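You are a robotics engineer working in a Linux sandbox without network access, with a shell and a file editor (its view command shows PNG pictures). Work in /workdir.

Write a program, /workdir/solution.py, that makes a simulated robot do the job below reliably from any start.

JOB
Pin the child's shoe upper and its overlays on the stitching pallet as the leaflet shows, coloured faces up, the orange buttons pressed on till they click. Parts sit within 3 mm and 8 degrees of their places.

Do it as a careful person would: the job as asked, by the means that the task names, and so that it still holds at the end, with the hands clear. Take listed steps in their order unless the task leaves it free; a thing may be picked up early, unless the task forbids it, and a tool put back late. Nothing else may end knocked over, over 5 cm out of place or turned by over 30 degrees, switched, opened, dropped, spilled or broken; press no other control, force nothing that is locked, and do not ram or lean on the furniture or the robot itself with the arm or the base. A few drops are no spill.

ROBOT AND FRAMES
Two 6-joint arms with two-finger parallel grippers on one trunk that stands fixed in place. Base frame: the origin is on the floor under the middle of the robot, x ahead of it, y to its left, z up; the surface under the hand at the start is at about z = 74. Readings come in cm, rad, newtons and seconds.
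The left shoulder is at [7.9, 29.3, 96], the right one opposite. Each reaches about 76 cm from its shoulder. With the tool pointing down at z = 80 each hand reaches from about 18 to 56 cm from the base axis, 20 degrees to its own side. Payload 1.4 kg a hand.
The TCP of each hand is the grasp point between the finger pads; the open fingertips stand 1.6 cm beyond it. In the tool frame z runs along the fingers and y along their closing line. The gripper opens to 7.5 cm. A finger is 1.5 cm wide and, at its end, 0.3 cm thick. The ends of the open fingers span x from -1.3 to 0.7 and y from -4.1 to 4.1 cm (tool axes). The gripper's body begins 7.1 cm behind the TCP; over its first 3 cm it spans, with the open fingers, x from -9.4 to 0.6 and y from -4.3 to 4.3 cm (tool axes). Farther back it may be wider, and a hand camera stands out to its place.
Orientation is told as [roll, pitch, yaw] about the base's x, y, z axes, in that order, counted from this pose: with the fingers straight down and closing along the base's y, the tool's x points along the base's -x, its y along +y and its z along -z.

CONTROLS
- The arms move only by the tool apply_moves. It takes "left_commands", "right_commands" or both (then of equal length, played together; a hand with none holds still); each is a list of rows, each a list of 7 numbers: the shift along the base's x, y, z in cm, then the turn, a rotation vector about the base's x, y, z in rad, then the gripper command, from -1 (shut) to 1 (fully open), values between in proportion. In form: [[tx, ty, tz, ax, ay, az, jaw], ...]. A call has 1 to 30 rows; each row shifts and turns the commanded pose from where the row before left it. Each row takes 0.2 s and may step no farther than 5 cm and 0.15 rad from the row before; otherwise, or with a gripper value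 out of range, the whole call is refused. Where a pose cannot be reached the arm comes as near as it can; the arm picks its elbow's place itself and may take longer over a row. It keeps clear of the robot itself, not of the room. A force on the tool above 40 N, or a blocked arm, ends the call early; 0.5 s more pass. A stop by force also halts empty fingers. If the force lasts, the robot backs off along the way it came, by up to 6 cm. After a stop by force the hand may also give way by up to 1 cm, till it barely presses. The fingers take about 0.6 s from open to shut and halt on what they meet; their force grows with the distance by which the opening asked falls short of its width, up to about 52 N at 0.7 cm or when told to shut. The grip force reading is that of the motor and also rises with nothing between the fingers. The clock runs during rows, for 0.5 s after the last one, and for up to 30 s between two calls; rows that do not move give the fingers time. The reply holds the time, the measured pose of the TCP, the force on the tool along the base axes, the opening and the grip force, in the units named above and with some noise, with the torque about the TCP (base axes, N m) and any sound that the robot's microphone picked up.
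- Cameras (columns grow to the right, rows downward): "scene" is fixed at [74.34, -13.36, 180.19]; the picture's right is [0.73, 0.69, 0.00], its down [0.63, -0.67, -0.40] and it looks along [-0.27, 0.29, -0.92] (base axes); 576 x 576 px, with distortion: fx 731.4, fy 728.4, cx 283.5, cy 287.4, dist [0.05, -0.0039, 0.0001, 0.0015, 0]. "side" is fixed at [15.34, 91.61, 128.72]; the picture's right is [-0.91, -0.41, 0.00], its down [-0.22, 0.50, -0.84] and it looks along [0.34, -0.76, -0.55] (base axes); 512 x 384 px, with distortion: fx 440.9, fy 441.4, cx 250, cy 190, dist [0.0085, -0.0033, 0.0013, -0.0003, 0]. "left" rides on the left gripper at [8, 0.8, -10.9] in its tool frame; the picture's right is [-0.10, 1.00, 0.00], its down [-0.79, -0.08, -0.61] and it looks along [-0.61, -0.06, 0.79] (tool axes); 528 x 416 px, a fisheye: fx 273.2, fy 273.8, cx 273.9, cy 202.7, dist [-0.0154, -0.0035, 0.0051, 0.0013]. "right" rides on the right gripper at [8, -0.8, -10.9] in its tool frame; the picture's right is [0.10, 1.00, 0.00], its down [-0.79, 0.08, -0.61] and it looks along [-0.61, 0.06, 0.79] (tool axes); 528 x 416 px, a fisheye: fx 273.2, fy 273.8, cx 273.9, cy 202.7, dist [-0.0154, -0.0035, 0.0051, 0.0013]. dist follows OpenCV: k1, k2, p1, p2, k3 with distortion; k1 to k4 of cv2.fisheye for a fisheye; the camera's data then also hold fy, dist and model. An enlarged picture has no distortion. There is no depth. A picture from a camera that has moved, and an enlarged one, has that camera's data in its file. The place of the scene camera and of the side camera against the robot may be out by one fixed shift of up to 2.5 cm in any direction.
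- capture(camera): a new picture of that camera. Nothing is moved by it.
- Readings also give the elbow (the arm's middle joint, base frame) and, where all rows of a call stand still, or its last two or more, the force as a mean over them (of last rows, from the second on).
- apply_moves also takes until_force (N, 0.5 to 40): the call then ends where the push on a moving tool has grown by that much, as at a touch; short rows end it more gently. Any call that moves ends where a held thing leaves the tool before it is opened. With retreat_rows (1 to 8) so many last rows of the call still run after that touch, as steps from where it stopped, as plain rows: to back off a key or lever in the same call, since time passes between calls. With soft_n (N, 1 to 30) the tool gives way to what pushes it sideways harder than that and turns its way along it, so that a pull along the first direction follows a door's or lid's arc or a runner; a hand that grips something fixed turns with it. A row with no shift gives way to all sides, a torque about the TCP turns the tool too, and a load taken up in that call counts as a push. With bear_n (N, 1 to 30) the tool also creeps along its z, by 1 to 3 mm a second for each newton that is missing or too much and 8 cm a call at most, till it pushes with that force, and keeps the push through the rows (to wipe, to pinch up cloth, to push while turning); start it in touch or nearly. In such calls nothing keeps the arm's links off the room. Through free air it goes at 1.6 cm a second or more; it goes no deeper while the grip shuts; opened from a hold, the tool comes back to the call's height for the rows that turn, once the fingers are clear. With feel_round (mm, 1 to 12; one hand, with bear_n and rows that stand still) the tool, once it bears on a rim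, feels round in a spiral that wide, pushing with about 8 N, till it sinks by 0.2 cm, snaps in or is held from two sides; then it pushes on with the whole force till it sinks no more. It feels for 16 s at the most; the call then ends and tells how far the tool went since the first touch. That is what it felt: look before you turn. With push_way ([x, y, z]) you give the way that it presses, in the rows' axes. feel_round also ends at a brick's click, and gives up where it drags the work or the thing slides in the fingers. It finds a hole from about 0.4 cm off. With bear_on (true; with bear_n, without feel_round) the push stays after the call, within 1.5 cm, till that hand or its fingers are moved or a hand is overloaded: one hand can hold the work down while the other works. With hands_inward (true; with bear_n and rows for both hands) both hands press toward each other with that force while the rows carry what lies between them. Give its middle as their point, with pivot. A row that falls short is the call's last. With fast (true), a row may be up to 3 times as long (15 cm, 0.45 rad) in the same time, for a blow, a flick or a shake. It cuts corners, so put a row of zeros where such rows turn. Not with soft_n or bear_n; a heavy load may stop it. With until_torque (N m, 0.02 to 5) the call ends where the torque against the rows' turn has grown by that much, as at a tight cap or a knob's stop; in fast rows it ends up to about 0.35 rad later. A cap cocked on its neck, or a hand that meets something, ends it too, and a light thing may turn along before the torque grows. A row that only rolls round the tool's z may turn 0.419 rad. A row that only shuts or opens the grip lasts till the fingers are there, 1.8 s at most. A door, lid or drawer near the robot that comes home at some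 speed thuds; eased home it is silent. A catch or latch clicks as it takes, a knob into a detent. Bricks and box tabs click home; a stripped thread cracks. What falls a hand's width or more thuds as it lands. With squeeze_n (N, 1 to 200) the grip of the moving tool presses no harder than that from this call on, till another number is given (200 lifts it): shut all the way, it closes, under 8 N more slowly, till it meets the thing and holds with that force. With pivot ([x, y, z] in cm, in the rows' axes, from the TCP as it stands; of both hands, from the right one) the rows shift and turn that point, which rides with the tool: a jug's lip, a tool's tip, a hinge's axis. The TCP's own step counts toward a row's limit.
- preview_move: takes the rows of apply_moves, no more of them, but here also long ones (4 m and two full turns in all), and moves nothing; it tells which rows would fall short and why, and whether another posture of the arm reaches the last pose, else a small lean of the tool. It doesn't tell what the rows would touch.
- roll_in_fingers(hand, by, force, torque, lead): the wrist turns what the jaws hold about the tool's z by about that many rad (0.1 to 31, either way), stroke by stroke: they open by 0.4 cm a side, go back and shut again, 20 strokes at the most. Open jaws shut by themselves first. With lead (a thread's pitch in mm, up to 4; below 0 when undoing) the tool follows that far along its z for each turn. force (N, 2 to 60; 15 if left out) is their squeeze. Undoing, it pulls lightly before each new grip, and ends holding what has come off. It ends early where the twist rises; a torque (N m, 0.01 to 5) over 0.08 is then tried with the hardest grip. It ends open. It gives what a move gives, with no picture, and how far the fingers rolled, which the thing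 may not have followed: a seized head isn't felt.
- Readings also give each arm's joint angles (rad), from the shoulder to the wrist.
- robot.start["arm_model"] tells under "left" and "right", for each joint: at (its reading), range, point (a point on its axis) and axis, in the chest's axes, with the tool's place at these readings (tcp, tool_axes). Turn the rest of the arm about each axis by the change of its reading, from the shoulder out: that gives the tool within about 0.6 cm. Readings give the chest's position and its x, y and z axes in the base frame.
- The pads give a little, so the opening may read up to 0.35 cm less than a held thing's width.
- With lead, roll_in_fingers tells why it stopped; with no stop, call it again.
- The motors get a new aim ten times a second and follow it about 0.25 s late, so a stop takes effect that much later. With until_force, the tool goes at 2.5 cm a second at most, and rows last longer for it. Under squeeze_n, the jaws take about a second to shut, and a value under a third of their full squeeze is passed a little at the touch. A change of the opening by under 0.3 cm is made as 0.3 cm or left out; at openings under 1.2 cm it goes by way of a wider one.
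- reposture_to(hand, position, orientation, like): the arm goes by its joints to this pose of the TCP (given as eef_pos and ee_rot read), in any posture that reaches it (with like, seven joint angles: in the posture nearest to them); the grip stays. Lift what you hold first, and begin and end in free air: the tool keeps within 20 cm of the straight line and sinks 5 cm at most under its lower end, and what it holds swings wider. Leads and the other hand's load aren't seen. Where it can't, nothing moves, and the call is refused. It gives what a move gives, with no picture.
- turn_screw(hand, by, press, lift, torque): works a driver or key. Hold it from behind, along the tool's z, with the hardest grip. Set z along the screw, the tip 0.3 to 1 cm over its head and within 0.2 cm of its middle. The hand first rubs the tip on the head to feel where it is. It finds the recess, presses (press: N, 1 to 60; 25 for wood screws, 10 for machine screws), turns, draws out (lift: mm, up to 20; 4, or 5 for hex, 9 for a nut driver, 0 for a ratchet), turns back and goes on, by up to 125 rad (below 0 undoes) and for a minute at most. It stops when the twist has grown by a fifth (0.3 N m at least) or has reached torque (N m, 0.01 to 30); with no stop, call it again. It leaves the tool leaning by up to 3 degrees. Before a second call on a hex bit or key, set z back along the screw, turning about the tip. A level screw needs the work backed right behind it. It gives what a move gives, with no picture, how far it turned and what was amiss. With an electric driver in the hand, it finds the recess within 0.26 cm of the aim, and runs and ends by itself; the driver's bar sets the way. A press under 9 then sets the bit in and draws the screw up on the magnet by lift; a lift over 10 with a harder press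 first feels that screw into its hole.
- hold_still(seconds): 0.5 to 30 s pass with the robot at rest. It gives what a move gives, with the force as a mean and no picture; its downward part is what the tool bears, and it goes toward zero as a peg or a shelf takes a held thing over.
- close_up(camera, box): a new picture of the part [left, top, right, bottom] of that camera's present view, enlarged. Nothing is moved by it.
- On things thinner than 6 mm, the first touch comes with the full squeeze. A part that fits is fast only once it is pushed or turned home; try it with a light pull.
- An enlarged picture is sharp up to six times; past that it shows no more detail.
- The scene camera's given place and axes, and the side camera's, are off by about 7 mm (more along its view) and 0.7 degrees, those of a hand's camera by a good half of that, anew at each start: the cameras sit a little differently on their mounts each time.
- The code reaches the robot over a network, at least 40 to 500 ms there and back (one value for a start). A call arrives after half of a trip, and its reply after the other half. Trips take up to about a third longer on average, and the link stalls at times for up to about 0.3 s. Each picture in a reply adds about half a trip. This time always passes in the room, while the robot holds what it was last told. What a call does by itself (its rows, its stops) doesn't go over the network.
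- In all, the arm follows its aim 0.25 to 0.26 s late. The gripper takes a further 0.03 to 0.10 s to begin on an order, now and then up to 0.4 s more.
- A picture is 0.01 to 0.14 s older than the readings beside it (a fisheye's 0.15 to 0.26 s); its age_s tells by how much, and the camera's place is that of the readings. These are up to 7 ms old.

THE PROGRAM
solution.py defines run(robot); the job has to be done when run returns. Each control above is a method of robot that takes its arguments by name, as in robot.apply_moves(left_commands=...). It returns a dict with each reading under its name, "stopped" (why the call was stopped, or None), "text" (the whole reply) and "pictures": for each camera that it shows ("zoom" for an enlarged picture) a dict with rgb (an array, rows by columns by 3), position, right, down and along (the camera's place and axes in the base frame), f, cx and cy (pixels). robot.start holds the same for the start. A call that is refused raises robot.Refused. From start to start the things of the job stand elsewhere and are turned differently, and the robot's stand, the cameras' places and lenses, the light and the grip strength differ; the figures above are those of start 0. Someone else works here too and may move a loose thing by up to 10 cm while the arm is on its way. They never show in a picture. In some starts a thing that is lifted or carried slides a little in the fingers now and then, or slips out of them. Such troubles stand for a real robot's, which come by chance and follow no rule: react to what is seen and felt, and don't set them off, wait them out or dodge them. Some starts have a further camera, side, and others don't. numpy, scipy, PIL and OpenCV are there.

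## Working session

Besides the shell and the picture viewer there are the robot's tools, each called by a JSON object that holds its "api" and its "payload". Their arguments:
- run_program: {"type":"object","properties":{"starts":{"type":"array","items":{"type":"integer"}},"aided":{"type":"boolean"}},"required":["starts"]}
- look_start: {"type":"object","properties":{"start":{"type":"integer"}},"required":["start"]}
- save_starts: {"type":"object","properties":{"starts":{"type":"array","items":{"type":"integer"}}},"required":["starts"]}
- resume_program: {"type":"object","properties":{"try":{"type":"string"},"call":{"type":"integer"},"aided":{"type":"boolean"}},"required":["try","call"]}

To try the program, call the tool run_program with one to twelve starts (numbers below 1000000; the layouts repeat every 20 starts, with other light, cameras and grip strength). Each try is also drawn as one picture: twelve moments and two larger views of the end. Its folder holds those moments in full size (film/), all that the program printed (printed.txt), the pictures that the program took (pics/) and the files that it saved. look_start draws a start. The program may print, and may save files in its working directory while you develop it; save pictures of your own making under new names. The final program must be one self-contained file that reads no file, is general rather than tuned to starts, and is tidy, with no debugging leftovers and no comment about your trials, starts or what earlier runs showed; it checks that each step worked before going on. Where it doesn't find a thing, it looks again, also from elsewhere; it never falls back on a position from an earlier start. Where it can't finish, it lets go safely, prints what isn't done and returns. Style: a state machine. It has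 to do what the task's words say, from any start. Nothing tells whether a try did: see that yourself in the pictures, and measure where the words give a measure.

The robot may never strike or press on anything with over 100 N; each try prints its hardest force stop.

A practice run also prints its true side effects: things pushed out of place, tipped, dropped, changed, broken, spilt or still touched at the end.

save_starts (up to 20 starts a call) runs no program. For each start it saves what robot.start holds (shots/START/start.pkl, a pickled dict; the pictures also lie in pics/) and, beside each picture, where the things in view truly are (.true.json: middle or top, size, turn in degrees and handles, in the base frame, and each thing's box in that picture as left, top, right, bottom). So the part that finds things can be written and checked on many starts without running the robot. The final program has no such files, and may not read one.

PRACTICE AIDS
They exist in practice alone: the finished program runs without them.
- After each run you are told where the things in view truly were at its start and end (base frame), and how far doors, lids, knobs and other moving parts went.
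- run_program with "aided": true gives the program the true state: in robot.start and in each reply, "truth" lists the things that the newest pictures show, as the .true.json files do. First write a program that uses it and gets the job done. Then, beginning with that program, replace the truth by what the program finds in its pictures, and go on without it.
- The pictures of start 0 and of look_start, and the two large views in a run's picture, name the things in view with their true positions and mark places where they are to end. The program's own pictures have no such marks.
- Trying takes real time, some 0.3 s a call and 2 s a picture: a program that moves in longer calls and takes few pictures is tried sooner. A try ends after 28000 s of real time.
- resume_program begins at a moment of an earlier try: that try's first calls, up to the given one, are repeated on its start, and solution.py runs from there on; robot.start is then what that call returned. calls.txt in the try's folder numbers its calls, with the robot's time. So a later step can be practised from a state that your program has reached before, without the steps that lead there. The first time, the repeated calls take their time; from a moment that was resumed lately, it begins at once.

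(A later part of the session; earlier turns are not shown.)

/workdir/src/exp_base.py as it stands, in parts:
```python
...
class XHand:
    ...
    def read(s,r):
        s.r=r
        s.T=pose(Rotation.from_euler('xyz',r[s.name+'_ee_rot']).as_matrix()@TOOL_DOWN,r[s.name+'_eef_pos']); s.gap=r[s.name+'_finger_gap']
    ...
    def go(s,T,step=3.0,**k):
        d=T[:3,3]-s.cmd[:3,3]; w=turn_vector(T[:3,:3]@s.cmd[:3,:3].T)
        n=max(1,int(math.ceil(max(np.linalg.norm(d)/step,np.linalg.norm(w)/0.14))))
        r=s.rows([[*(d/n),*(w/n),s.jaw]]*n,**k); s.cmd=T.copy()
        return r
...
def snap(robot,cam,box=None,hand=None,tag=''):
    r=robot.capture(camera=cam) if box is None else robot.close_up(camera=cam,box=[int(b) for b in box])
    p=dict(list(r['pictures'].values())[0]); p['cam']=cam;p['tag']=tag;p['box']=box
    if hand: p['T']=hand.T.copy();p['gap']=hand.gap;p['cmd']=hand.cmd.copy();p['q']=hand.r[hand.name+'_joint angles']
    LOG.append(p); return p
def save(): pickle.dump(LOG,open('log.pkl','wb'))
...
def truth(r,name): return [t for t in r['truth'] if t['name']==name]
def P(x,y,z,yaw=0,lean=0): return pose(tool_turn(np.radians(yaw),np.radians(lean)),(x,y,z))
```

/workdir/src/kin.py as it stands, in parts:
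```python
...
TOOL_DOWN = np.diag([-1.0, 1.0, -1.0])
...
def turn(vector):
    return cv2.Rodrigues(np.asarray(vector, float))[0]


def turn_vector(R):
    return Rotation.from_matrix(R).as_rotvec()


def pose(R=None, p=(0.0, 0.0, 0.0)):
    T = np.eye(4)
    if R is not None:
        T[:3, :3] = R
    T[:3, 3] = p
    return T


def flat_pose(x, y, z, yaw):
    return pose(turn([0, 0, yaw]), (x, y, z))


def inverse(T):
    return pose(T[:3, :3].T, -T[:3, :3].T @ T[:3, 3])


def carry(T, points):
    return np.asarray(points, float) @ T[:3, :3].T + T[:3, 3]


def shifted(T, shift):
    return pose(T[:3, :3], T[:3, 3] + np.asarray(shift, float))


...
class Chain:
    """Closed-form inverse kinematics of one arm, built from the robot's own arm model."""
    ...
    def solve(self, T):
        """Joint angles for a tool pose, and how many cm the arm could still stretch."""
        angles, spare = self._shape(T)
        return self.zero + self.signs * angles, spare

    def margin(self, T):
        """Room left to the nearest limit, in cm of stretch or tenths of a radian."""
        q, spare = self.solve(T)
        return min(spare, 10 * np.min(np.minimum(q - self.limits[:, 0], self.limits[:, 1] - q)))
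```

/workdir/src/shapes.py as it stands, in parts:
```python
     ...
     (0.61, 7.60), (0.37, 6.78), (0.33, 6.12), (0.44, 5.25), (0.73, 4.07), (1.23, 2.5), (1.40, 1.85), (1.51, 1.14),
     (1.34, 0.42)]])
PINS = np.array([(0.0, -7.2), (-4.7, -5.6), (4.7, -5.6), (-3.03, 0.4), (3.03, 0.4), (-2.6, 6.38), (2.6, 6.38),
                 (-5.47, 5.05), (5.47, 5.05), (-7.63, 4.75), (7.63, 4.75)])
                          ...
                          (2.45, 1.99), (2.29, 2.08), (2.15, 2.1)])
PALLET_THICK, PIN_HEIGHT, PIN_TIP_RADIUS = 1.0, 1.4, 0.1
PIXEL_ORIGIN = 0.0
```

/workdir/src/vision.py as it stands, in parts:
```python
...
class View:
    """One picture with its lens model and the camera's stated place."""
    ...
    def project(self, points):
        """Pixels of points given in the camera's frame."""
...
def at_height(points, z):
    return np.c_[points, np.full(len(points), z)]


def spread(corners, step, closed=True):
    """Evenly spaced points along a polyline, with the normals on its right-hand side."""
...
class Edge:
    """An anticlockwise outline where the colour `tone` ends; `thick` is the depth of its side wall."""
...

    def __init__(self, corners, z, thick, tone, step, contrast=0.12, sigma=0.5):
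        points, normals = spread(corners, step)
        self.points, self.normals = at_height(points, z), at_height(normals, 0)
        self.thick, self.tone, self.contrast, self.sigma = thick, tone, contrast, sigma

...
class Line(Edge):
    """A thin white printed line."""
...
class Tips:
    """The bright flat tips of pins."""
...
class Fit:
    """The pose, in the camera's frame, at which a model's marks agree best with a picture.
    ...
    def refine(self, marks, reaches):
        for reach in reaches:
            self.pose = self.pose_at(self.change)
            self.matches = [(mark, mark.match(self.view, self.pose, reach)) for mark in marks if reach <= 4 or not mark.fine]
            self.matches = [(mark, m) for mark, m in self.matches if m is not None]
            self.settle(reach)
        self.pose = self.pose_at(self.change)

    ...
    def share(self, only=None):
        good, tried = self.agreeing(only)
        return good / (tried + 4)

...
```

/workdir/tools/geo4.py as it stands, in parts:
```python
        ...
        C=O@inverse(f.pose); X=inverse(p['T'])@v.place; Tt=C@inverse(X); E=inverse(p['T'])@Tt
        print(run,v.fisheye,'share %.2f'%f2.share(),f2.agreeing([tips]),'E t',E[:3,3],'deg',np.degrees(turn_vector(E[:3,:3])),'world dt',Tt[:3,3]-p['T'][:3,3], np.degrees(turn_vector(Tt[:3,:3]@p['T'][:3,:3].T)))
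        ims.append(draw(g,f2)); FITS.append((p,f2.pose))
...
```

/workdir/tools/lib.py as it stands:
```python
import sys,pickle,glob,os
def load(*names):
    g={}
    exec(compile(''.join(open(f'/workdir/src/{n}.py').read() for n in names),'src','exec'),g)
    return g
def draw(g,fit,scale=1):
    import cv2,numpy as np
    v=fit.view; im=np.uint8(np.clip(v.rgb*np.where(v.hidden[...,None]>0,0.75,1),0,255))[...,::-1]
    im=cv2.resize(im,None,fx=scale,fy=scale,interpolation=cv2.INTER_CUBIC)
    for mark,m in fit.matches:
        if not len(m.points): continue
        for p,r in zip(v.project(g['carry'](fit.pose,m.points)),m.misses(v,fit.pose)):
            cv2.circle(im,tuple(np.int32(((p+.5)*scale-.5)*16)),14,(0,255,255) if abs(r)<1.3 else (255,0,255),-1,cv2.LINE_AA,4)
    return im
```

View /tmp/a.png

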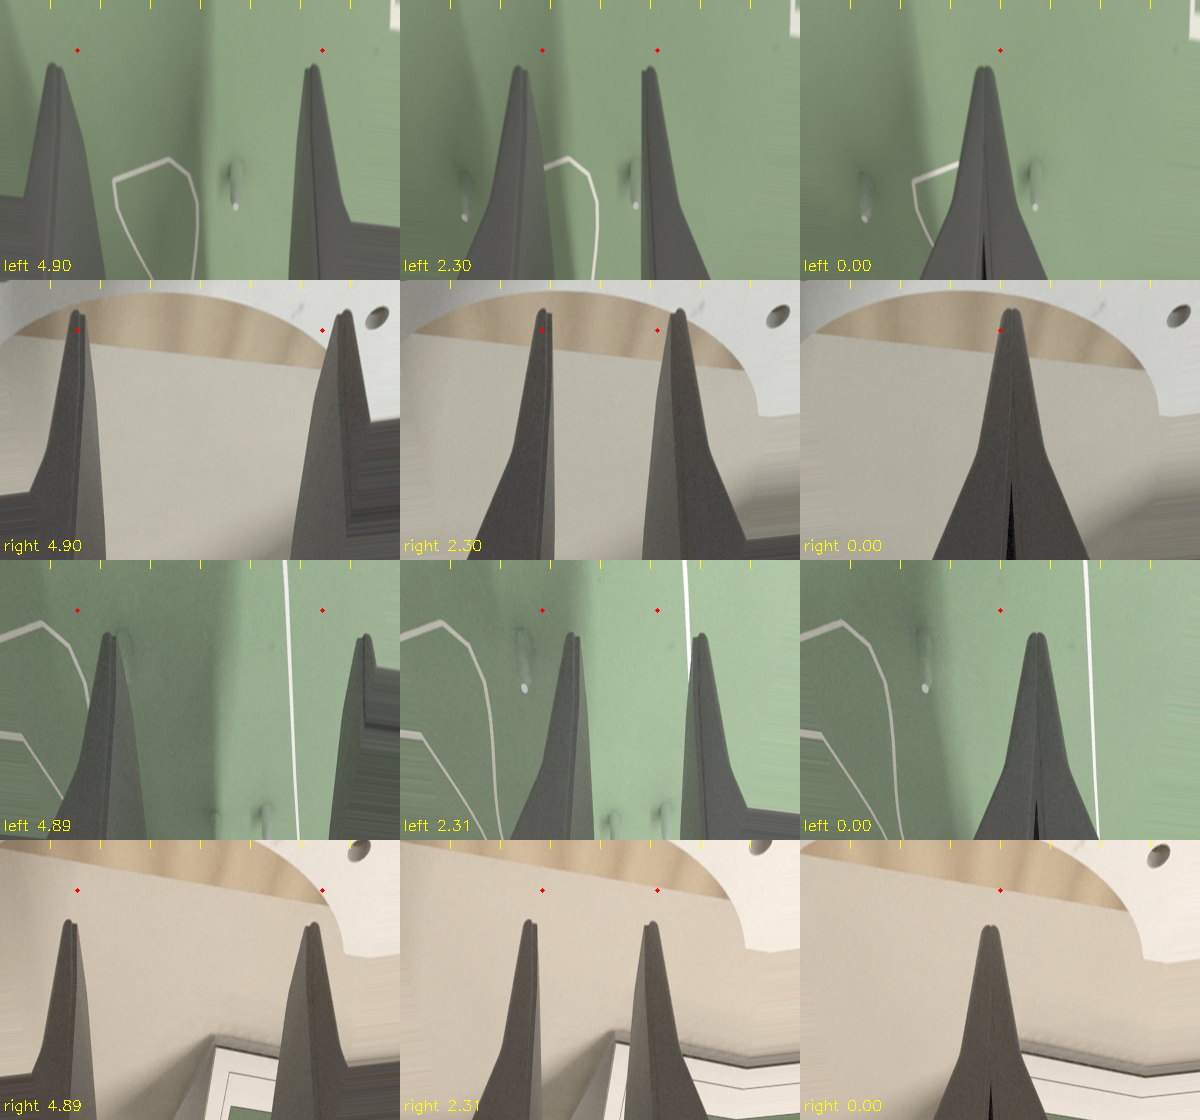

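```bash
cd /workdir; python3 - <<'E'
import re
s=open('src/shapes.py').read()
s=s.replace("PIXEL_ORIGIN = 0.0","PIXEL_ORIGIN = -0.5")
s=re.sub(r"PINS = np.array\(.*?\)\]\)","PINS = np.array([(0.0, -7.19), (-4.715, -5.58), (4.715, -5.58), (-3.02, 0.345), (3.02, 0.345), (-2.595, 6.34),\n                 (2.595, 6.34), (-5.48, 5.0), (5.48, 5.0), (-7.655, 4.69), (7.655, 4.69)])",s,flags=re.S)
s=s.replace("(1.34, 0.42)]])","(1.34, 0.42)]])*[1.003,0.998]").replace("11.8","11.78").replace("1.0, 1.4, 0.1","1.0, 1.39, 0.1")
open('src/shapes.py','w').write(s)
E
cat > /tmp/e.py <<'E'
def run(robot):
    s=robot.start; L=XHand(robot,'left',s); R=XHand(robot,'right',s)
    pal=np.array(truth(s,'stitching pallet')[0]['centre'])
    R.go(P(22,-48,98,-30))
    rng=np.random.default_rng(1)
    lean=20
    L.go(P(pal[0]-1,pal[1],88,0,lean))
    T=P(pal[0]-1,pal[1],80,0,lean)
    L.go(T); p=snap(robot,'left',[150,20,390,260],hand=L,tag='pal')
    steps=[(0,0,0),(0,0,-.3),(0,0,-.3),(0,0,-.3),(0,0,.3),(0,0,.3),(0,0,.3)]+[(0,.15,0)]*4+[(0,-.15,0)]*4+[(.15,0,0)]*4+[(-.15,0,0)]*4+[tuple(rng.normal(0,.3,3)) for i in range(10)]
    for d in steps:
        T=shifted(T,d); L.go(T); p=snap(robot,'left',[150,20,390,260],hand=L,tag='pal'); p['force']=L.r['left_force']
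        r=robot.hold_still(seconds=0.5); L.read(r); p['T2']=L.T.copy()
    save()
E
cat src/kin.py src/exp_base.py /tmp/e.py > solution.py
```

```text
(no output)
```

{"api": "run_program", "payload": {"starts": [3,8,14,26,45,50], "aided": true}}

```text
start 3: the program ran to its end; ended at 98 s after 103 calls; force stops 0; side effects: none; picture: runs/006_start3/film.png
truly, at the start (base frame, cm): stitching pallet middle [52.4, 15.6, 75.2], turned -88.0 degrees; mesh vamp middle [56.6, 44.1, 75.9], turned -105.0 degrees; toe cap middle [60.4, -7.7, 75.7], turned -89.0 degrees; eyestay middle [47.1, -7.8, 75.7], turned 1.0 degrees; side panel middle [52.8, -3.4, 75.7], turned 91.0 degrees; eyestay middle [42.1, -7.9, 75.7], turned 1.0 degrees; side panel middle [52.9, -12.2, 75.7], turned -89.0 degrees; clamp button middle [41.4, 41.8, 74.6], turned 87.0 degrees; clamp button middle [58.1, 31.3, 74.6], turned -86.0 degrees; clamp button middle [34.6, 7.2, 74.6], turned -7.0 degrees; cleat middle [42.5, 63.4, 75.7], turned -90.0 degrees; thumb screw middle [43.0, -46.8, 77.3], turned -90.0 degrees; last thimble middle [43.0, -41.2, 77.3], turned -90.0 degrees; short stud middle [42.5, 68.6, 75.8], turned -90.0 degrees; parts block middle [43.0, -44.0, 76.1], turned -90.0 degrees; short stud middle [47.5, 63.4, 75.8], turned -90.0 degrees
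truly, at the end (base frame, cm): stitching pallet middle [48.3, 15.7, 75.2], turned -88.0 degrees; mesh vamp middle [56.6, 44.1, 75.9], turned -105.0 degrees; toe cap middle [60.4, -7.7, 75.7], turned -89.0 degrees; eyestay middle [47.1, -7.8, 75.7], turned 1.0 degrees; side panel middle [52.8, -3.4, 75.7], turned 91.0 degrees; eyestay middle [42.1, -7.9, 75.7], turned 1.0 degrees; side panel middle [52.9, -12.2, 75.7], turned -89.0 degrees; clamp button middle [41.4, 41.8, 74.6], turned 87.0 degrees; clamp button middle [58.1, 31.3, 74.6], turned -86.0 degrees; clamp button middle [34.6, 7.2, 74.6], turned -7.0 degrees; overlay board middle [51.6, -7.8, 74.8], turned -89.0 degrees; thumb screw middle [43.0, -46.8, 77.3], turned -90.0 degrees; vamp rest middle [56.1, 44.2, 74.8], turned -105.0 degrees; last thimble middle [43.0, -41.2, 77.3], turned -90.0 degrees; leaflet middle [80.9, 15.8, 87.3], turned -92.0 degrees; parts block middle [43.0, -44.0, 76.1], turned -90.0 degrees

start 8: the program ran to its end; ended at 103 s after 103 calls; force stops 0; side effects: none; picture: runs/006_start8/film.png
truly, at the start (base frame, cm): stitching pallet middle [48.7, 20.6, 75.2], turned -89.0 degrees; mesh vamp middle [38.6, 49.2, 75.9], turned -106.0 degrees; toe cap middle [58.2, -2.0, 75.7], turned -90.0 degrees; eyestay middle [45.0, -2.0, 75.7], turned 0.0 degrees; side panel middle [50.7, 2.4, 75.7], turned 90.0 degrees; eyestay middle [40.0, -2.0, 75.7], turned 0.0 degrees; side panel middle [50.7, -6.4, 75.7], turned -90.0 degrees; clamp button middle [57.9, 42.6, 74.6], turned -1.0 degrees; clamp button middle [32.4, 33.8, 74.6], turned 124.0 degrees; clamp button middle [54.0, 39.8, 74.6], turned 71.0 degrees; thumb screw middle [38.0, -41.8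, 77.3], turned -90.0 degrees; last thimble middle [38.0, -36.2, 77.3], turned -90.0 degrees; parts block middle [38.0, -39.0, 76.1], turned -90.0 degrees; last forepart middle [45.5, -59.3, 76.2], turned -86.0 degrees; last stand middle [52.5, -39.0, 75.7], turned -180.0 degrees; last heel middle [40.5, -19.0, 77.0], turned -98.0 degrees
truly, at the end (base frame, cm): stitching pallet middle [48.7, 20.6, 75.2], turned -89.0 degrees; mesh vamp middle [38.6, 49.2, 75.9], turned -106.0 degrees; toe cap middle [58.2, -2.0, 75.7], turned -90.0 degrees; eyestay middle [45.0, -2.0, 75.7], turned 0.0 degrees; side panel middle [50.7, 2.4, 75.7], turned 90.0 degrees; eyestay middle [40.0, -2.0, 75.7], turned 0.0 degrees; side panel middle [50.7, -6.4, 75.7], turned -90.0 degrees; clamp button middle [57.9, 42.6, 74.6], turned -1.0 degrees; clamp button middle [32.4, 33.8, 74.6], turned 124.0 degrees; clamp button middle [54.0, 39.8, 74.6], turned 71.0 degrees; overlay board middle [49.5, -2.0, 74.8], turned -90.0 degrees; thumb screw middle [38.0, -41.8, 77.3], turned -90.0 degrees; leaflet middle [74.3, 27.2, 87.3], turned -87.0 degrees; last thimble middle [38.0, -36.2, 77.3], turned -90.0 degrees; parts block middle [38.0, -39.0, 76.1], turned -90.0 degrees; vamp rest middle [38.1, 49.4, 74.8], turned -106.0 degrees

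start 14: the program ran to its end; ended at 86 s after 103 calls; force stops 0; side effects: none; picture: runs/006_start14/film.png
truly, at the start (base frame, cm): stitching pallet middle [48.3, 11.6, 75.2], turned -91.0 degrees; mesh vamp middle [47.9, 38.3, 75.9], turned -63.0 degrees; toe cap middle [53.6, -11.4, 75.7], turned -91.0 degrees; eyestay middle [40.4, -11.3, 75.7], turned -1.0 degrees; side panel middle [46.1, -7.0, 75.7], turned 89.0 degrees; eyestay middle [35.4, -11.2, 75.7], turned -1.0 degrees; side panel middle [46.0, -15.8, 75.7], turned -91.0 degrees; clamp button middle [32.5, 11.8, 74.6], turned 67.0 degrees; clamp button middle [26.0, 5.0, 74.6], turned 34.0 degrees; clamp button middle [26.7, 30.0, 74.6], turned 4.0 degrees; last heel middle [35.5, -29.0, 77.0], turned -98.0 degrees; overlay board middle [44.9, -11.3, 74.8], turned -91.0 degrees; instep block middle [49.3, -29.1, 75.3], turned -84.0 degrees; last thimble middle [33.0, -46.2, 77.3], turned -90.0 degrees; parts block middle [33.0, -49.0, 76.1], turned -90.0 degrees; thumb screw middle [33.0, -51.8, 77.3], turned -90.0 degrees
truly, at the end (base frame, cm): stitching pallet middle [48.3, 11.6, 75.2], turned -91.0 degrees; mesh vamp middle [47.9, 38.3, 75.9], turned -63.0 degrees; toe cap middle [53.6, -11.4, 75.7], turned -91.0 degrees; eyestay middle [40.4, -11.3, 75.7], turned -1.0 degrees; side panel middle [46.1, -7.0, 75.7], turned 89.0 degrees; eyestay middle [35.4, -11.2, 75.7], turned -1.0 degrees; side panel middle [46.0, -15.8, 75.7], turned -91.0 degrees; clamp button middle [32.5, 11.8, 74.6], turned 67.0 degrees; clamp button middle [26.0, 5.0, 74.6], turned 34.0 degrees; clamp button middle [26.7, 30.0, 74.6], turned 4.0 degrees; thumb screw middle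 [33.0, -51.8, 77.3], turned -90.0 degrees; last thimble middle [33.0, -46.2, 77.3], turned -90.0 degrees; parts block middle [33.0, -49.0, 76.1], turned -90.0 degrees; overlay board middle [44.9, -11.3, 74.8], turned -91.0 degrees; vamp rest middle [47.5, 38.1, 74.8], turned -63.0 degrees; leaflet middle [72.3, 13.1, 87.3], turned -91.0 degrees

start 26: the program ran to its end; ended at 85 s after 103 calls; force stops 0; side effects: none; picture: runs/006_start26/film.png
truly, at the start (base frame, cm): stitching pallet middle [43.6, 10.9, 75.2], turned -89.0 degrees; mesh vamp middle [36.2, 37.6, 75.9], turned -92.0 degrees; toe cap middle [55.5, -12.7, 75.7], turned -85.0 degrees; eyestay middle [42.3, -13.8, 75.7], turned 5.0 degrees; side panel middle [47.6, -9.0, 75.7], turned 95.0 degrees; eyestay middle [37.3, -14.3, 75.7], turned 5.0 degrees; side panel middle [48.3, -17.7, 75.7], turned -85.0 degrees; clamp button middle [27.4, 19.2, 74.6], turned 126.0 degrees; clamp button middle [25.3, -5.3, 74.6], turned -2.0 degrees; clamp button middle [59.0, 7.8, 74.6], turned -18.0 degrees; last heel middle [35.5, -29.0, 77.0], turned -98.0 degrees; overlay board middle [46.8, -13.5, 74.8], turned -85.0 degrees; instep block middle [49.3, -29.1, 75.3], turned -84.0 degrees; last thimble middle [33.0, -46.2, 77.3], turned -90.0 degrees; vamp rest middle [35.7, 37.6, 74.8], turned -92.0 degrees; parts block middle [33.0, -49.0, 76.1], turned -90.0 degrees
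truly, at the end (base frame, cm): stitching pallet middle [43.6, 10.9, 75.2], turned -89.0 degrees; mesh vamp middle [36.2, 37.6, 75.9], turned -92.0 degrees; toe cap middle [55.5, -12.7, 75.7], turned -85.0 degrees; eyestay middle [42.3, -13.8, 75.7], turned 5.0 degrees; side panel middle [47.6, -9.0, 75.7], turned 95.0 degrees; eyestay middle [37.3, -14.3, 75.7], turned 5.0 degrees; side panel middle [48.3, -17.7, 75.7], turned -85.0 degrees; clamp button middle [27.4, 19.2, 74.6], turned 126.0 degrees; clamp button middle [25.3, -5.3, 74.6], turned -2.0 degrees; clamp button middle [59.0, 7.8, 74.6], turned -18.0 degrees; thumb screw middle [33.0, -51.8, 77.3], turned -90.0 degrees; last thimble middle [33.0, -46.2, 77.3], turned -90.0 degrees; parts block middle [33.0, -49.0, 76.1], turned -90.0 degrees; vamp rest middle [35.7, 37.6, 74.8], turned -92.0 degrees; overlay board middle [46.8, -13.5, 74.8], turned -85.0 degrees; last heel middle [35.5, -29.0, 77.0], turned -98.0 degrees

start 45: the program ran to its end; ended at 83 s after 103 calls; force stops 0; side effects: none; picture: runs/006_start45/film.png
truly, at the start (base frame, cm): stitching pallet middle [41.2, 22.9, 75.2], turned -89.0 degrees; mesh vamp middle [44.5, 47.8, 75.9], turned -95.0 degrees; toe cap middle [57.1, -2.8, 75.7], turned -85.0 degrees; eyestay middle [43.9, -4.0, 75.7], turned 5.0 degrees; side panel middle [49.2, 0.9, 75.7], turned 95.0 degrees; eyestay middle [39.0, -4.5, 75.7], turned 5.0 degrees; side panel middle [50.0, -7.9, 75.7], turned -85.0 degrees; clamp button middle [29.1, 45.8, 74.6], turned -125.0 degrees; clamp button middle [24.5, 40.6, 74.6], turned -105.0 degrees; clamp button middle [29.7, -7.1, 74.6], turned -78.0 degrees; thumb screw middle [33.0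, -41.8, 77.3], turned -90.0 degrees; last thimble middle [33.0, -36.2, 77.3], turned -90.0 degrees; parts block middle [33.0, -39.0, 76.1], turned -90.0 degrees; last stand middle [47.5, -39.0, 75.7], turned -180.0 degrees; last heel middle [35.5, -19.0, 77.0], turned -98.0 degrees; last forepart middle [40.5, -59.2, 76.2], turned -86.0 degrees
truly, at the end (base frame, cm): stitching pallet middle [41.2, 22.9, 75.2], turned -89.0 degrees; mesh vamp middle [44.5, 47.8, 75.9], turned -95.0 degrees; toe cap middle [57.1, -2.8, 75.7], turned -85.0 degrees; eyestay middle [43.9, -4.0, 75.7], turned 5.0 degrees; side panel middle [49.2, 0.9, 75.7], turned 95.0 degrees; eyestay middle [39.0, -4.5, 75.7], turned 5.0 degrees; side panel middle [50.0, -7.9, 75.7], turned -85.0 degrees; clamp button middle [29.1, 45.8, 74.6], turned -125.0 degrees; clamp button middle [24.5, 40.6, 74.6], turned -105.0 degrees; clamp button middle [29.7, -7.1, 74.6], turned -78.0 degrees; thumb screw middle [33.0, -41.8, 77.3], turned -90.0 degrees; last thimble middle [33.0, -36.2, 77.3], turned -90.0 degrees; parts block middle [33.0, -39.0, 76.1], turned -90.0 degrees; vamp rest middle [44.0, 47.9, 74.8], turned -95.0 degrees; overlay board middle [48.4, -3.6, 74.8], turned -85.0 degrees; last forepart middle [40.5, -59.2, 76.2], turned -86.0 degrees

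start 50: the program ran to its end; ended at 76 s after 103 calls; force stops 0; side effects: none; picture: runs/006_start50/film.png
truly, at the start (base frame, cm): stitching pallet middle [45.8, 11.0, 75.2], turned -90.0 degrees; mesh vamp middle [47.3, 40.5, 75.9], turned -95.0 degrees; toe cap middle [61.6, -11.4, 75.7], turned -84.0 degrees; eyestay middle [48.4, -12.7, 75.7], turned 6.0 degrees; side panel middle [53.6, -7.7, 75.7], turned 96.0 degrees; eyestay middle [43.4, -13.2, 75.7], turned 6.0 degrees; side panel middle [54.5, -16.5, 75.7], turned -84.0 degrees; clamp button middle [35.3, 26.5, 74.6], turned 23.0 degrees; clamp button middle [33.1, 36.7, 74.6], turned -45.0 degrees; clamp button middle [32.7, -16.0, 74.6], turned -56.0 degrees; last heel middle [40.5, -29.0, 77.0], turned -98.0 degrees; vamp rest middle [46.8, 40.6, 74.8], turned -95.0 degrees; overlay board middle [52.9, -12.2, 74.8], turned -84.0 degrees; instep block middle [54.3, -29.1, 75.3], turned -84.0 degrees; leaflet middle [73.1, 20.5, 87.3], turned -88.0 degrees; last thimble middle [38.0, -46.2, 77.3], turned -90.0 degrees
truly, at the end (base frame, cm): stitching pallet middle [45.8, 11.0, 75.2], turned -90.0 degrees; mesh vamp middle [47.3, 40.5, 75.9], turned -95.0 degrees; toe cap middle [61.6, -11.4, 75.7], turned -84.0 degrees; eyestay middle [48.4, -12.7, 75.7], turned 6.0 degrees; side panel middle [53.6, -7.7, 75.7], turned 96.0 degrees; eyestay middle [43.4, -13.2, 75.7], turned 6.0 degrees; side panel middle [54.5, -16.5, 75.7], turned -84.0 degrees; clamp button middle [35.3, 26.5, 74.6], turned 23.0 degrees; clamp button middle [33.1, 36.7, 74.6], turned -45.0 degrees; clamp button middle [32.7, -16.0, 74.6], turned -56.0 degrees; thumb screw middle [38.0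, -51.8, 77.3], turned -90.0 degrees; last thimble middle [38.0, -46.2, 77.3], turned -90.0 degrees; parts block middle [38.0, -49.0, 76.1], turned -90.0 degrees; overlay board middle [52.9, -12.2, 74.8], turned -84.0 degrees; vamp rest middle [46.8, 40.6, 74.8], turned -95.0 degrees; leaflet middle [73.1, 20.5, 87.3], turned -88.0 degrees
```

```bash
cd /workdir; cat > tools/mot1.py <<'E'
from lib import *
g=load('kin','vision','shapes'); globals().update(g)
import matplotlib; matplotlib.use('Agg'); import matplotlib.pyplot as plt
E
python3 tools/mot1.py 2>&1 | tail -1; cat > tools/mot1.py <<'E'
from lib import *
g=load('kin','vision','shapes'); globals().update(g)
np.set_printoptions(precision=2,suppress=True,linewidth=190)
edge=Edge(PALLET_OUTLINE,0,PALLET_THICK,green,0.8,0.08); line=Line(VAMP_OUTLINE,0,0.4,0.12); tips=Tips(at_height(PINS,PIN_HEIGHT),0.1)
d=pickle.load(open('/workdir/shots/0/start.pkl','rb')); ch=Chain(d['arm_model']['left'],np.array(d['chest position']))
def plot(series,w=620,h=170,title=''):
    im=np.full((h,w,3),255,np.uint8); lo=min(s.min() for s in series);hi=max(s.max() for s in series)+1e-6
    for s,c in zip(series,[(0,0,0),(0,0,255),(0,160,0),(255,0,0)]):
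        cv2.polylines(im,[np.int32(np.c_[np.linspace(5,w-5,len(s)),h-8-(s-lo)/(hi-lo)*(h-16)])],False,c,1,cv2.LINE_AA)
    cv2.putText(im,title+' span %.2f'%(hi-lo),(3,12),0,.45,(90,0,0)); cv2.rectangle(im,(0,0),(w-1,h-1),(200,200,200)); return im
rows=[]
for st,pal in ((3,(48.3,15.7,-88)),(8,(48.7,20.6,-89)),(14,(48.3,11.6,-91)),(26,(43.6,10.9,-89)),(45,(41.2,22.9,-89)),(50,(45.8,11,-90))):
    L=pickle.load(open(f'runs/006_start{st}/log.pkl','rb')); O=flat_pose(pal[0],pal[1],75,np.radians(pal[2]))
    A=[];G=None;Q=[]
    for p in L:
        v=View(p)
        if G is None or f.share()<.5:
            f=Fit(v,[edge],inverse(v.place)@O,[3,3,2,.1,.1,.1],[70,50,30,20]); f.refine([edge,line],[30,20,16,10,6,3,2]); G=f.pose
        f=Fit(v,[edge,line,tips],G,[3,3,2,.1,.1,.1],[30,20,10,5,3,2]); G=f.pose
        X=inverse(L[0]['T'])@View(L[0]).place; Tt=O@inverse(G)@inverse(X); Tr=v.place@inverse(X)
        A.append([p['cmd'][:3,3],p['T'][:3,3],Tt[:3,3],p.get('T2',p['T'])[:3,3],np.degrees(turn_vector(Tt[:3,:3]@p['T'][:3,:3].T)),Tr[:3,3]])
        Q.append(ch.solve(p['cmd'])[0]-ch.solve(p['T'])[0])
    A=np.array(A); Q=np.array(Q)*1000
    print(st,'share %.2f'%f.share(),'true-read',np.median(A[:,2]-A[:,1],0),'sd',np.std(A[-20:,2]-A[-20:,1],0),'rot',np.median(A[:,4],0),'sd',A[-20:,4].std(0),'hold drift',np.std(A[:,3]-A[:,1],0),'cam-read',np.std(A[:,5]-A[:,1],0))
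    print('    joint lag mrad min',Q.min(0),'max',Q.max(0))
    off=np.median(A[:,2]-A[:,1],0)
    rows.append(np.hstack([plot([A[:,0,k],A[:,1,k],np.clip(A[:,2,k]-off[k],A[:,0,k].min()-.5,A[:,0,k].max()+.5)],title=f'{st} '+'xyz'[k]) for k in range(3)]))
cv2.imwrite('/tmp/a.png',np.vstack(rows))
E
python3 tools/mot1.py
```

```text
ModuleNotFoundError: No module named 'matplotlib'
3 share 0.91 true-read [-0.39  0.14  0.76] sd [0.03 0.09 0.03] rot [ 0.36 -3.47  1.26] sd [0.06 0.05 0.1 ] hold drift [0.01 0.04 0.02] cam-read [0.02 0.04 0.03]
    joint lag mrad min [ -4.91 -14.89  -1.05 -13.87  -4.31  -9.07] max [ 5.74  4.73 20.4   6.9   2.53  4.35]
8 share 0.84 true-read [-0.74  0.29  0.31] sd [0.04 0.08 0.03] rot [ 0.98  0.48 -2.04] sd [0.04 0.07 0.1 ] hold drift [0.03 0.02 0.03] cam-read [0.03 0.03 0.03]
    joint lag mrad min [ -5.9  -11.89  -5.47  -6.55  -3.11  -8.89] max [3.61 8.98 8.28 5.18 4.59 5.08]
14 share 0.77 true-read [ 0.24  0.45 -0.32] sd [0.04 0.08 0.03] rot [0.56 2.47 0.49] sd [0.04 0.05 0.08] hold drift [0.02 0.02 0.02] cam-read [0.02 0.04 0.02]
    joint lag mrad min [ -5.26 -16.65   0.03 -13.96  -2.93  -6.92] max [ 3.66  2.77 15.95 -0.2   2.82  3.33]
26 share 0.79 true-read [-0.07  1.19 -0.57] sd [0.04 0.08 0.02] rot [ 4.17  2.21 -1.25] sd [0.03 0.05 0.08] hold drift [0.02 0.02 0.02] cam-read [0.03 0.04 0.02]
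    joint lag mrad min [ -3.33 -12.22 -11.59  -5.47  -1.55  -8.2 ] max [ 4.63 12.6  10.91 10.34  4.22  2.3 ]
45 share 0.83 true-read [0.94 0.38 0.17] sd [0.02 0.06 0.02] rot [-1.14 -2.87  2.06] sd [0.03 0.04 0.11] hold drift [0.02 0.02 0.02] cam-read [0.02 0.03 0.03]
    joint lag mrad min [ -4.28  -8.49  -7.74 -15.82  -4.93  -5.93] max [ 8.1   4.94 13.65  7.64  5.36  8.91]
50 share 0.76 true-read [-0.04  0.69  0.08] sd [0.04 0.08 0.02] rot [0.42 3.69 0.14] sd [0.03 0.04 0.1 ] hold drift [0.02 0.02 0.02] cam-read [0.02 0.03 0.02]
    joint lag mrad min [ -3.46 -13.04 -11.17  -6.55  -3.41  -5.79] max [ 5.89  8.76  8.77 10.31  2.28  5.85]
```

View /tmp/a.png

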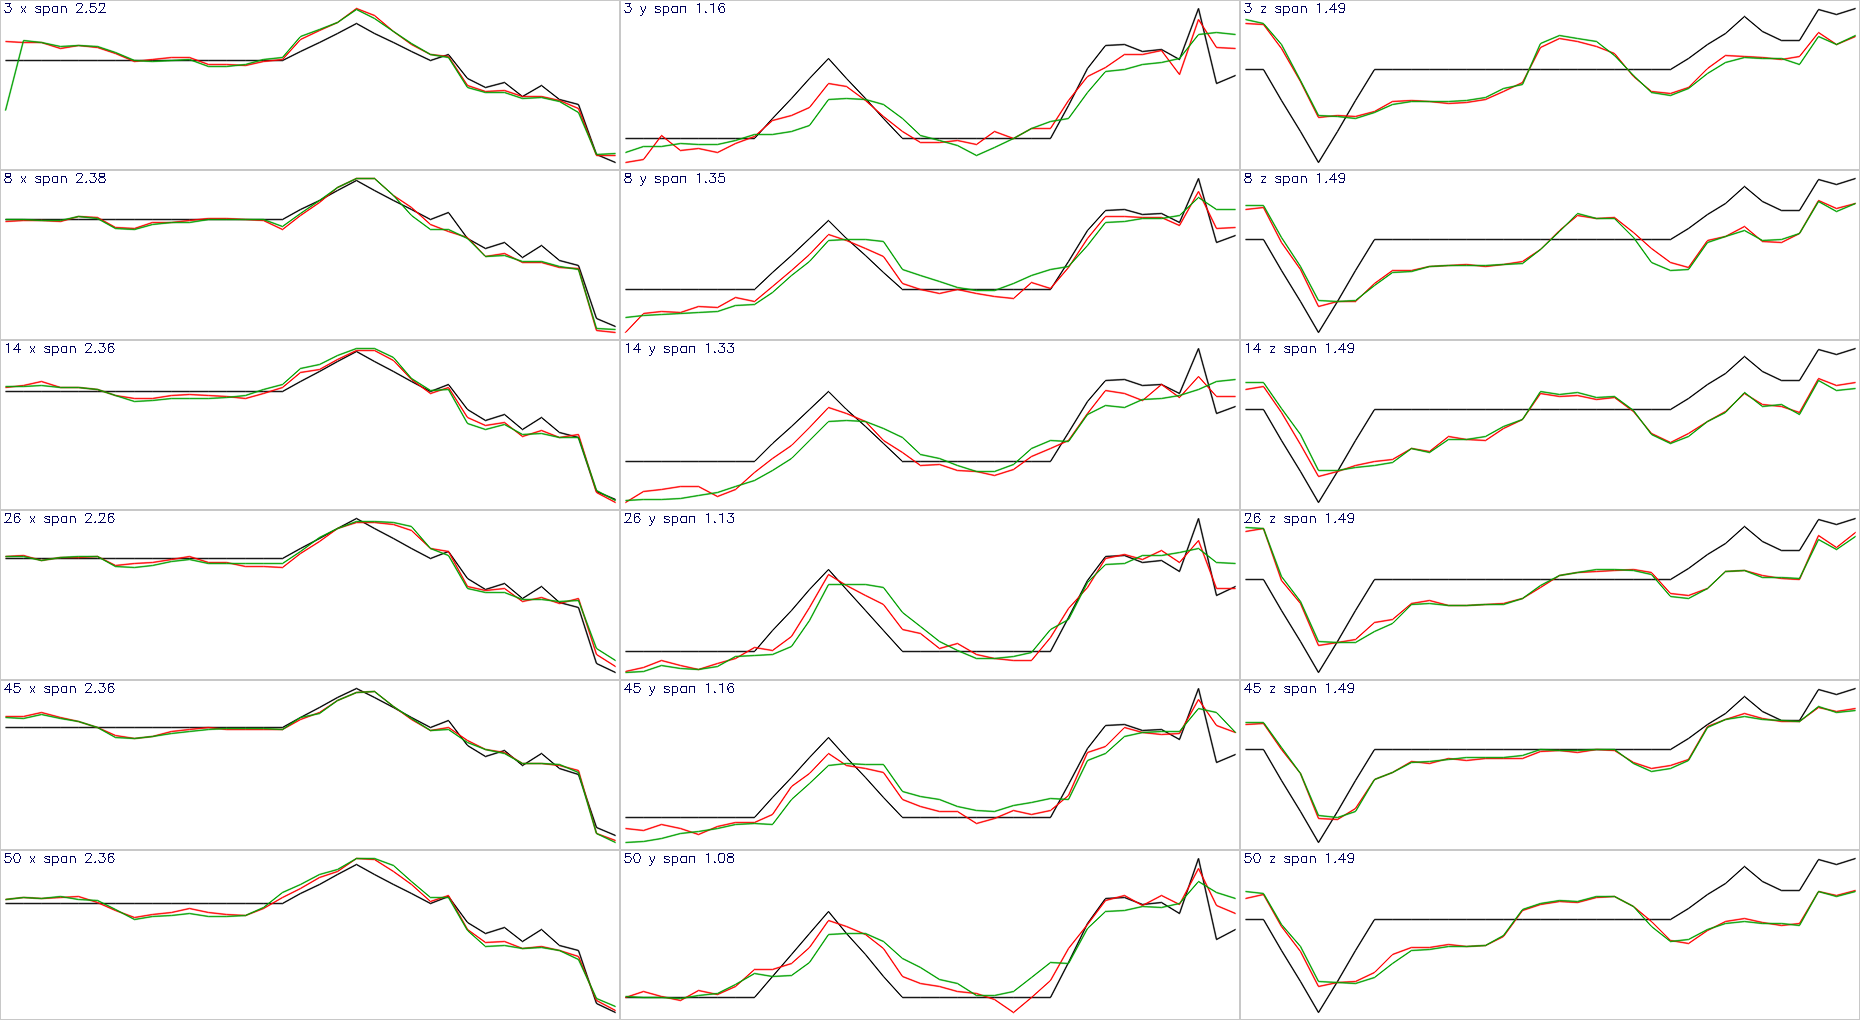

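```bash
cd /workdir
python3 - <<'E'
s=open('src/kin.py').read()
s=s.replace('''    def margin(self, T):''','''    def tool(self, q):
        """The tool pose at these joint angles."""
        heading, upper, bend, flex, side, roll = self.signs * (q - self.zero)
        pitch = upper + bend + flex
        r = self.offset + self.upper * math.cos(upper) + self.lower * math.cos(upper + bend) - self.drop * math.sin(pitch)
        h = -self.upper * math.sin(upper) - self.lower * math.sin(upper + bend) - self.drop * math.cos(pitch)
        swing = turn([0, 0, heading])
        R = swing @ turn([0, pitch, 0]) @ turn([side, 0, 0]) @ TOOL_DOWN @ turn([0, 0, roll])
        return pose(R, self.base + swing @ [r, 0, h] - R @ self.wrist)

    def margin(self, T):''')
open('src/kin.py','w').write(s)
s=open('src/vision.py').read()
s=s.replace('''contrast=0.12, sigma=0.5):
        points, normals = spread(corners, step)''','''contrast=0.12, sigma=0.5, closed=True):
        points, normals = spread(corners, step, closed)''')
open('src/vision.py','w').write(s)
E
cat > tools/fing2.py <<'E'
from lib import *
g=load('kin','vision','shapes'); globals().update(g)
from scipy.optimize import least_squares
np.set_printoptions(precision=3,suppress=True,linewidth=170)
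FACE=pose(np.array([[0,0,1.],[1,0,0],[0,1,0]]),(0.65,0,0))
def marks(gap):
    out=[]
    for part,step in (([(1.35,-2.7),(0.7,-1.2)],.1),([(0.7,-1.2),(0.2,1.45)],.1),([(0.13,1.6),(0.05,1.6)],.02)):
        c=np.array(part)+[gap/2,0]
        out+=[Edge(c,0,0,dark,step,0.08,closed=False),Edge((c*[-1,1])[::-1],0,0,dark,step,0.08,closed=False)]
    return out
G=[]
for run in ('004_start2','004_start9'):
    L=pickle.load(open(f'runs/{run}/log.pkl','rb'))
    for cam in('left','right'):
        ps=[p for p in L if p['tag']=='fing' and p['box'] is not None and p['cam']==cam][::-1]
        T=None;fs=[]
        for p in ps:
            v=View(p)
            if T is None:
                T=inverse(v.place)@p['T']@FACE
                f=max((Fit(v,marks(p['gap']),T@pose(None,(a,b,0)),[.5,.5,.3,.003,.003,.003],[25,12,6,3,2]) for a in(-.6,0,.6) for b in(-.5,0,.5)),key=lambda f:f.share())
            else: f=Fit(v,marks(p['gap']),T,[.5,.5,.5,.005,.005,.005],[8,6,3,2])
            T=f.pose; fs.append((p,f))
            print(run,cam,p['gap'],'%.2f'%f.share(),(inverse(p['T'])@v.place@T)[:3,3])
        G.append(fs)
def res(x,show=False):
    r=[];o={}
    for k,fs in enumerate(G):
        d=x[5+6*k:11+6*k]; T=fs[-1][1].pose@pose(turn(d[3:]),d[:3]); r.append(d[3:]/0.007)
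        for p,f in fs:
            for i,(mark,m) in enumerate(f.matches):
                P=m.points.copy()
                if not len(P): continue
                s=np.sign(P[:,0]); z=P[:,1]
                if abs(mark.normals[0,1])>.9: pass
                elif z.max()<-1.2: P[:,0]+=s*(x[0]+x[1]*(z+1.2))
                else: P[:,0]+=s*(x[2]+x[3]*(z+1.2))
                e=np.sum((f.view.project(carry(T,P))-m.pixels)*m.normals,1); r.append(e/.3)
        if show: print((inverse(p['T'])@f.view.place@T)[:3,3],np.degrees(turn_vector((inverse(p['T'])@f.view.place@T@inverse(FACE))[:3,:3])))
    return np.r_[np.concatenate(r),x[4]]
s=least_squares(res,np.zeros(5+6*len(G)),loss='cauchy',x_scale='jac'); print(s.x[:4],np.std(res(s.x,True))*.3)
E
python3 tools/fing2.py
cat > tools/vgrasp.py <<'E'
from lib import *
g=load('kin','vision','shapes'); globals().update(g)
P,N=spread(VAMP_OUTLINE,0.02)
for w in (1.3,1.5,1.75):
  for s in(1,-1):
    for a in(0,6,12.5,18,24):
        n=np.array([s*math.cos(np.radians(a)),-math.sin(np.radians(a))]); t=np.array([-n[1],n[0]])*s
        u=P@n; v=P@t; best=None
        for c in np.arange(0.5,4,0.05):
            band=abs(v-c)<w/2; sel=band&(N@n<0.3)&(u>-0.2)&(u<3)&(P[:,1]<5)&(P[:,1]>-1); out=band&(u>5)
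            if not sel.any(): continue
            # slot floor inside the band blocks the finger up to where it ends
            lo=u[sel].min(); W=u[out].max()-lo
            wide=abs(v-c)<w/2+0.15; sel2=wide&(N@n<0.3)&(u>-0.5)&(u<3)&(P[:,1]<5)&(P[:,1]>-1); W2=u[wide&(u>5)].max()-u[sel2].min()
            if best is None or W2<best[0]: best=(W2,W,c,n*(u[out].max()+lo)/2+t*c)
        print(w,s,a,'width(with 1.5mm slack) %.2f width %.2f'%best[:2],'centre',best[3].round(2))
E
python3 tools/vgrasp.py | grep -v "^1.3"
```

```text
004_start2 left 0.0 0.88 [ 0.541 -0.33  -0.24 ]
004_start2 left 2.3 0.87 [ 0.899 -0.276 -0.58 ]
004_start2 left 4.9 0.89 [ 0.855 -0.308 -0.655]
004_start2 right 0.0 0.88 [0.778 0.206 0.102]
004_start2 right 2.3 0.87 [ 1.158  0.153 -0.312]
004_start2 right 4.9 0.83 [ 1.09   0.16  -0.421]
004_start9 left 0.0 0.96 [ 0.349  0.726 -0.013]
004_start9 left 2.31 0.84 [ 0.805  0.725 -0.518]
004_start9 left 4.89 0.84 [ 0.757  0.75  -0.594]
004_start9 right 0.0 0.86 [ 0.131 -0.152  0.046]
004_start9 right 2.31 0.88 [ 0.447 -0.172 -0.146]
004_start9 right 4.89 0.86 [ 0.413 -0.149 -0.275]
[ 0.911 -0.295 -0.677] [-0.101 -0.618  0.226]
[ 1.147  0.147 -0.455] [-0.213 -0.507 -0.298]
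[ 0.866  0.736 -0.768] [-0.188 -1.162  0.09 ]
[ 0.474 -0.155 -0.311] [ 0.056 -0.435  0.338]
[-0.025  0.023 -0.052  0.016] 1.7116946100856238
1.5 1 0 width(with 1.5mm slack) 7.11 width 7.04 centre [4.86 1.35]
1.5 1 6 width(with 1.5mm slack) 6.96 width 6.89 centre [4.71 0.91]
1.5 1 12.5 width(with 1.5mm slack) 6.91 width 6.82 centre [4.55 0.48]
1.5 1 18 width(with 1.5mm slack) 7.03 width 6.93 centre [4.47 0.07]
1.5 1 24 width(with 1.5mm slack) 7.23 width 7.10 centre [ 4.36 -0.35]
1.5 -1 0 width(with 1.5mm slack) 7.09 width 7.02 centre [-4.86  1.3 ]
1.5 -1 6 width(with 1.5mm slack) 6.92 width 6.84 centre [-4.71  0.81]
1.5 -1 12.5 width(with 1.5mm slack) 6.83 width 6.76 centre [-4.56  0.32]
1.5 -1 18 width(with 1.5mm slack) 6.91 width 6.83 centre [-4.46 -0.13]
1.5 -1 24 width(with 1.5mm slack) 7.09 width 6.97 centre [-4.34 -0.62]
1.75 1 0 width(with 1.5mm slack) 7.22 width 7.15 centre [4.86 1.45]
1.75 1 6 width(with 1.5mm slack) 7.07 width 7.00 centre [4.69 1.02]
1.75 1 12.5 width(with 1.5mm slack) 7.03 width 6.94 centre [4.52 0.59]
1.75 1 18 width(with 1.5mm slack) 7.14 width 7.04 centre [4.43 0.14]
1.75 1 24 width(with 1.5mm slack) 7.35 width 7.20 centre [ 4.33 -0.34]
1.75 -1 0 width(with 1.5mm slack) 7.20 width 7.13 centre [-4.85  1.4 ]
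1.75 -1 6 width(with 1.5mm slack) 7.02 width 6.95 centre [-4.69  0.91]
1.75 -1 12.5 width(with 1.5mm slack) 6.91 width 6.81 centre [-4.53  0.33]
1.75 -1 18 width(with 1.5mm slack) 7.01 width 6.92 centre [-4.43 -0.07]
1.75 -1 24 width(with 1.5mm slack) 7.25 width 7.11 centre [-4.32 -0.5 ]
```

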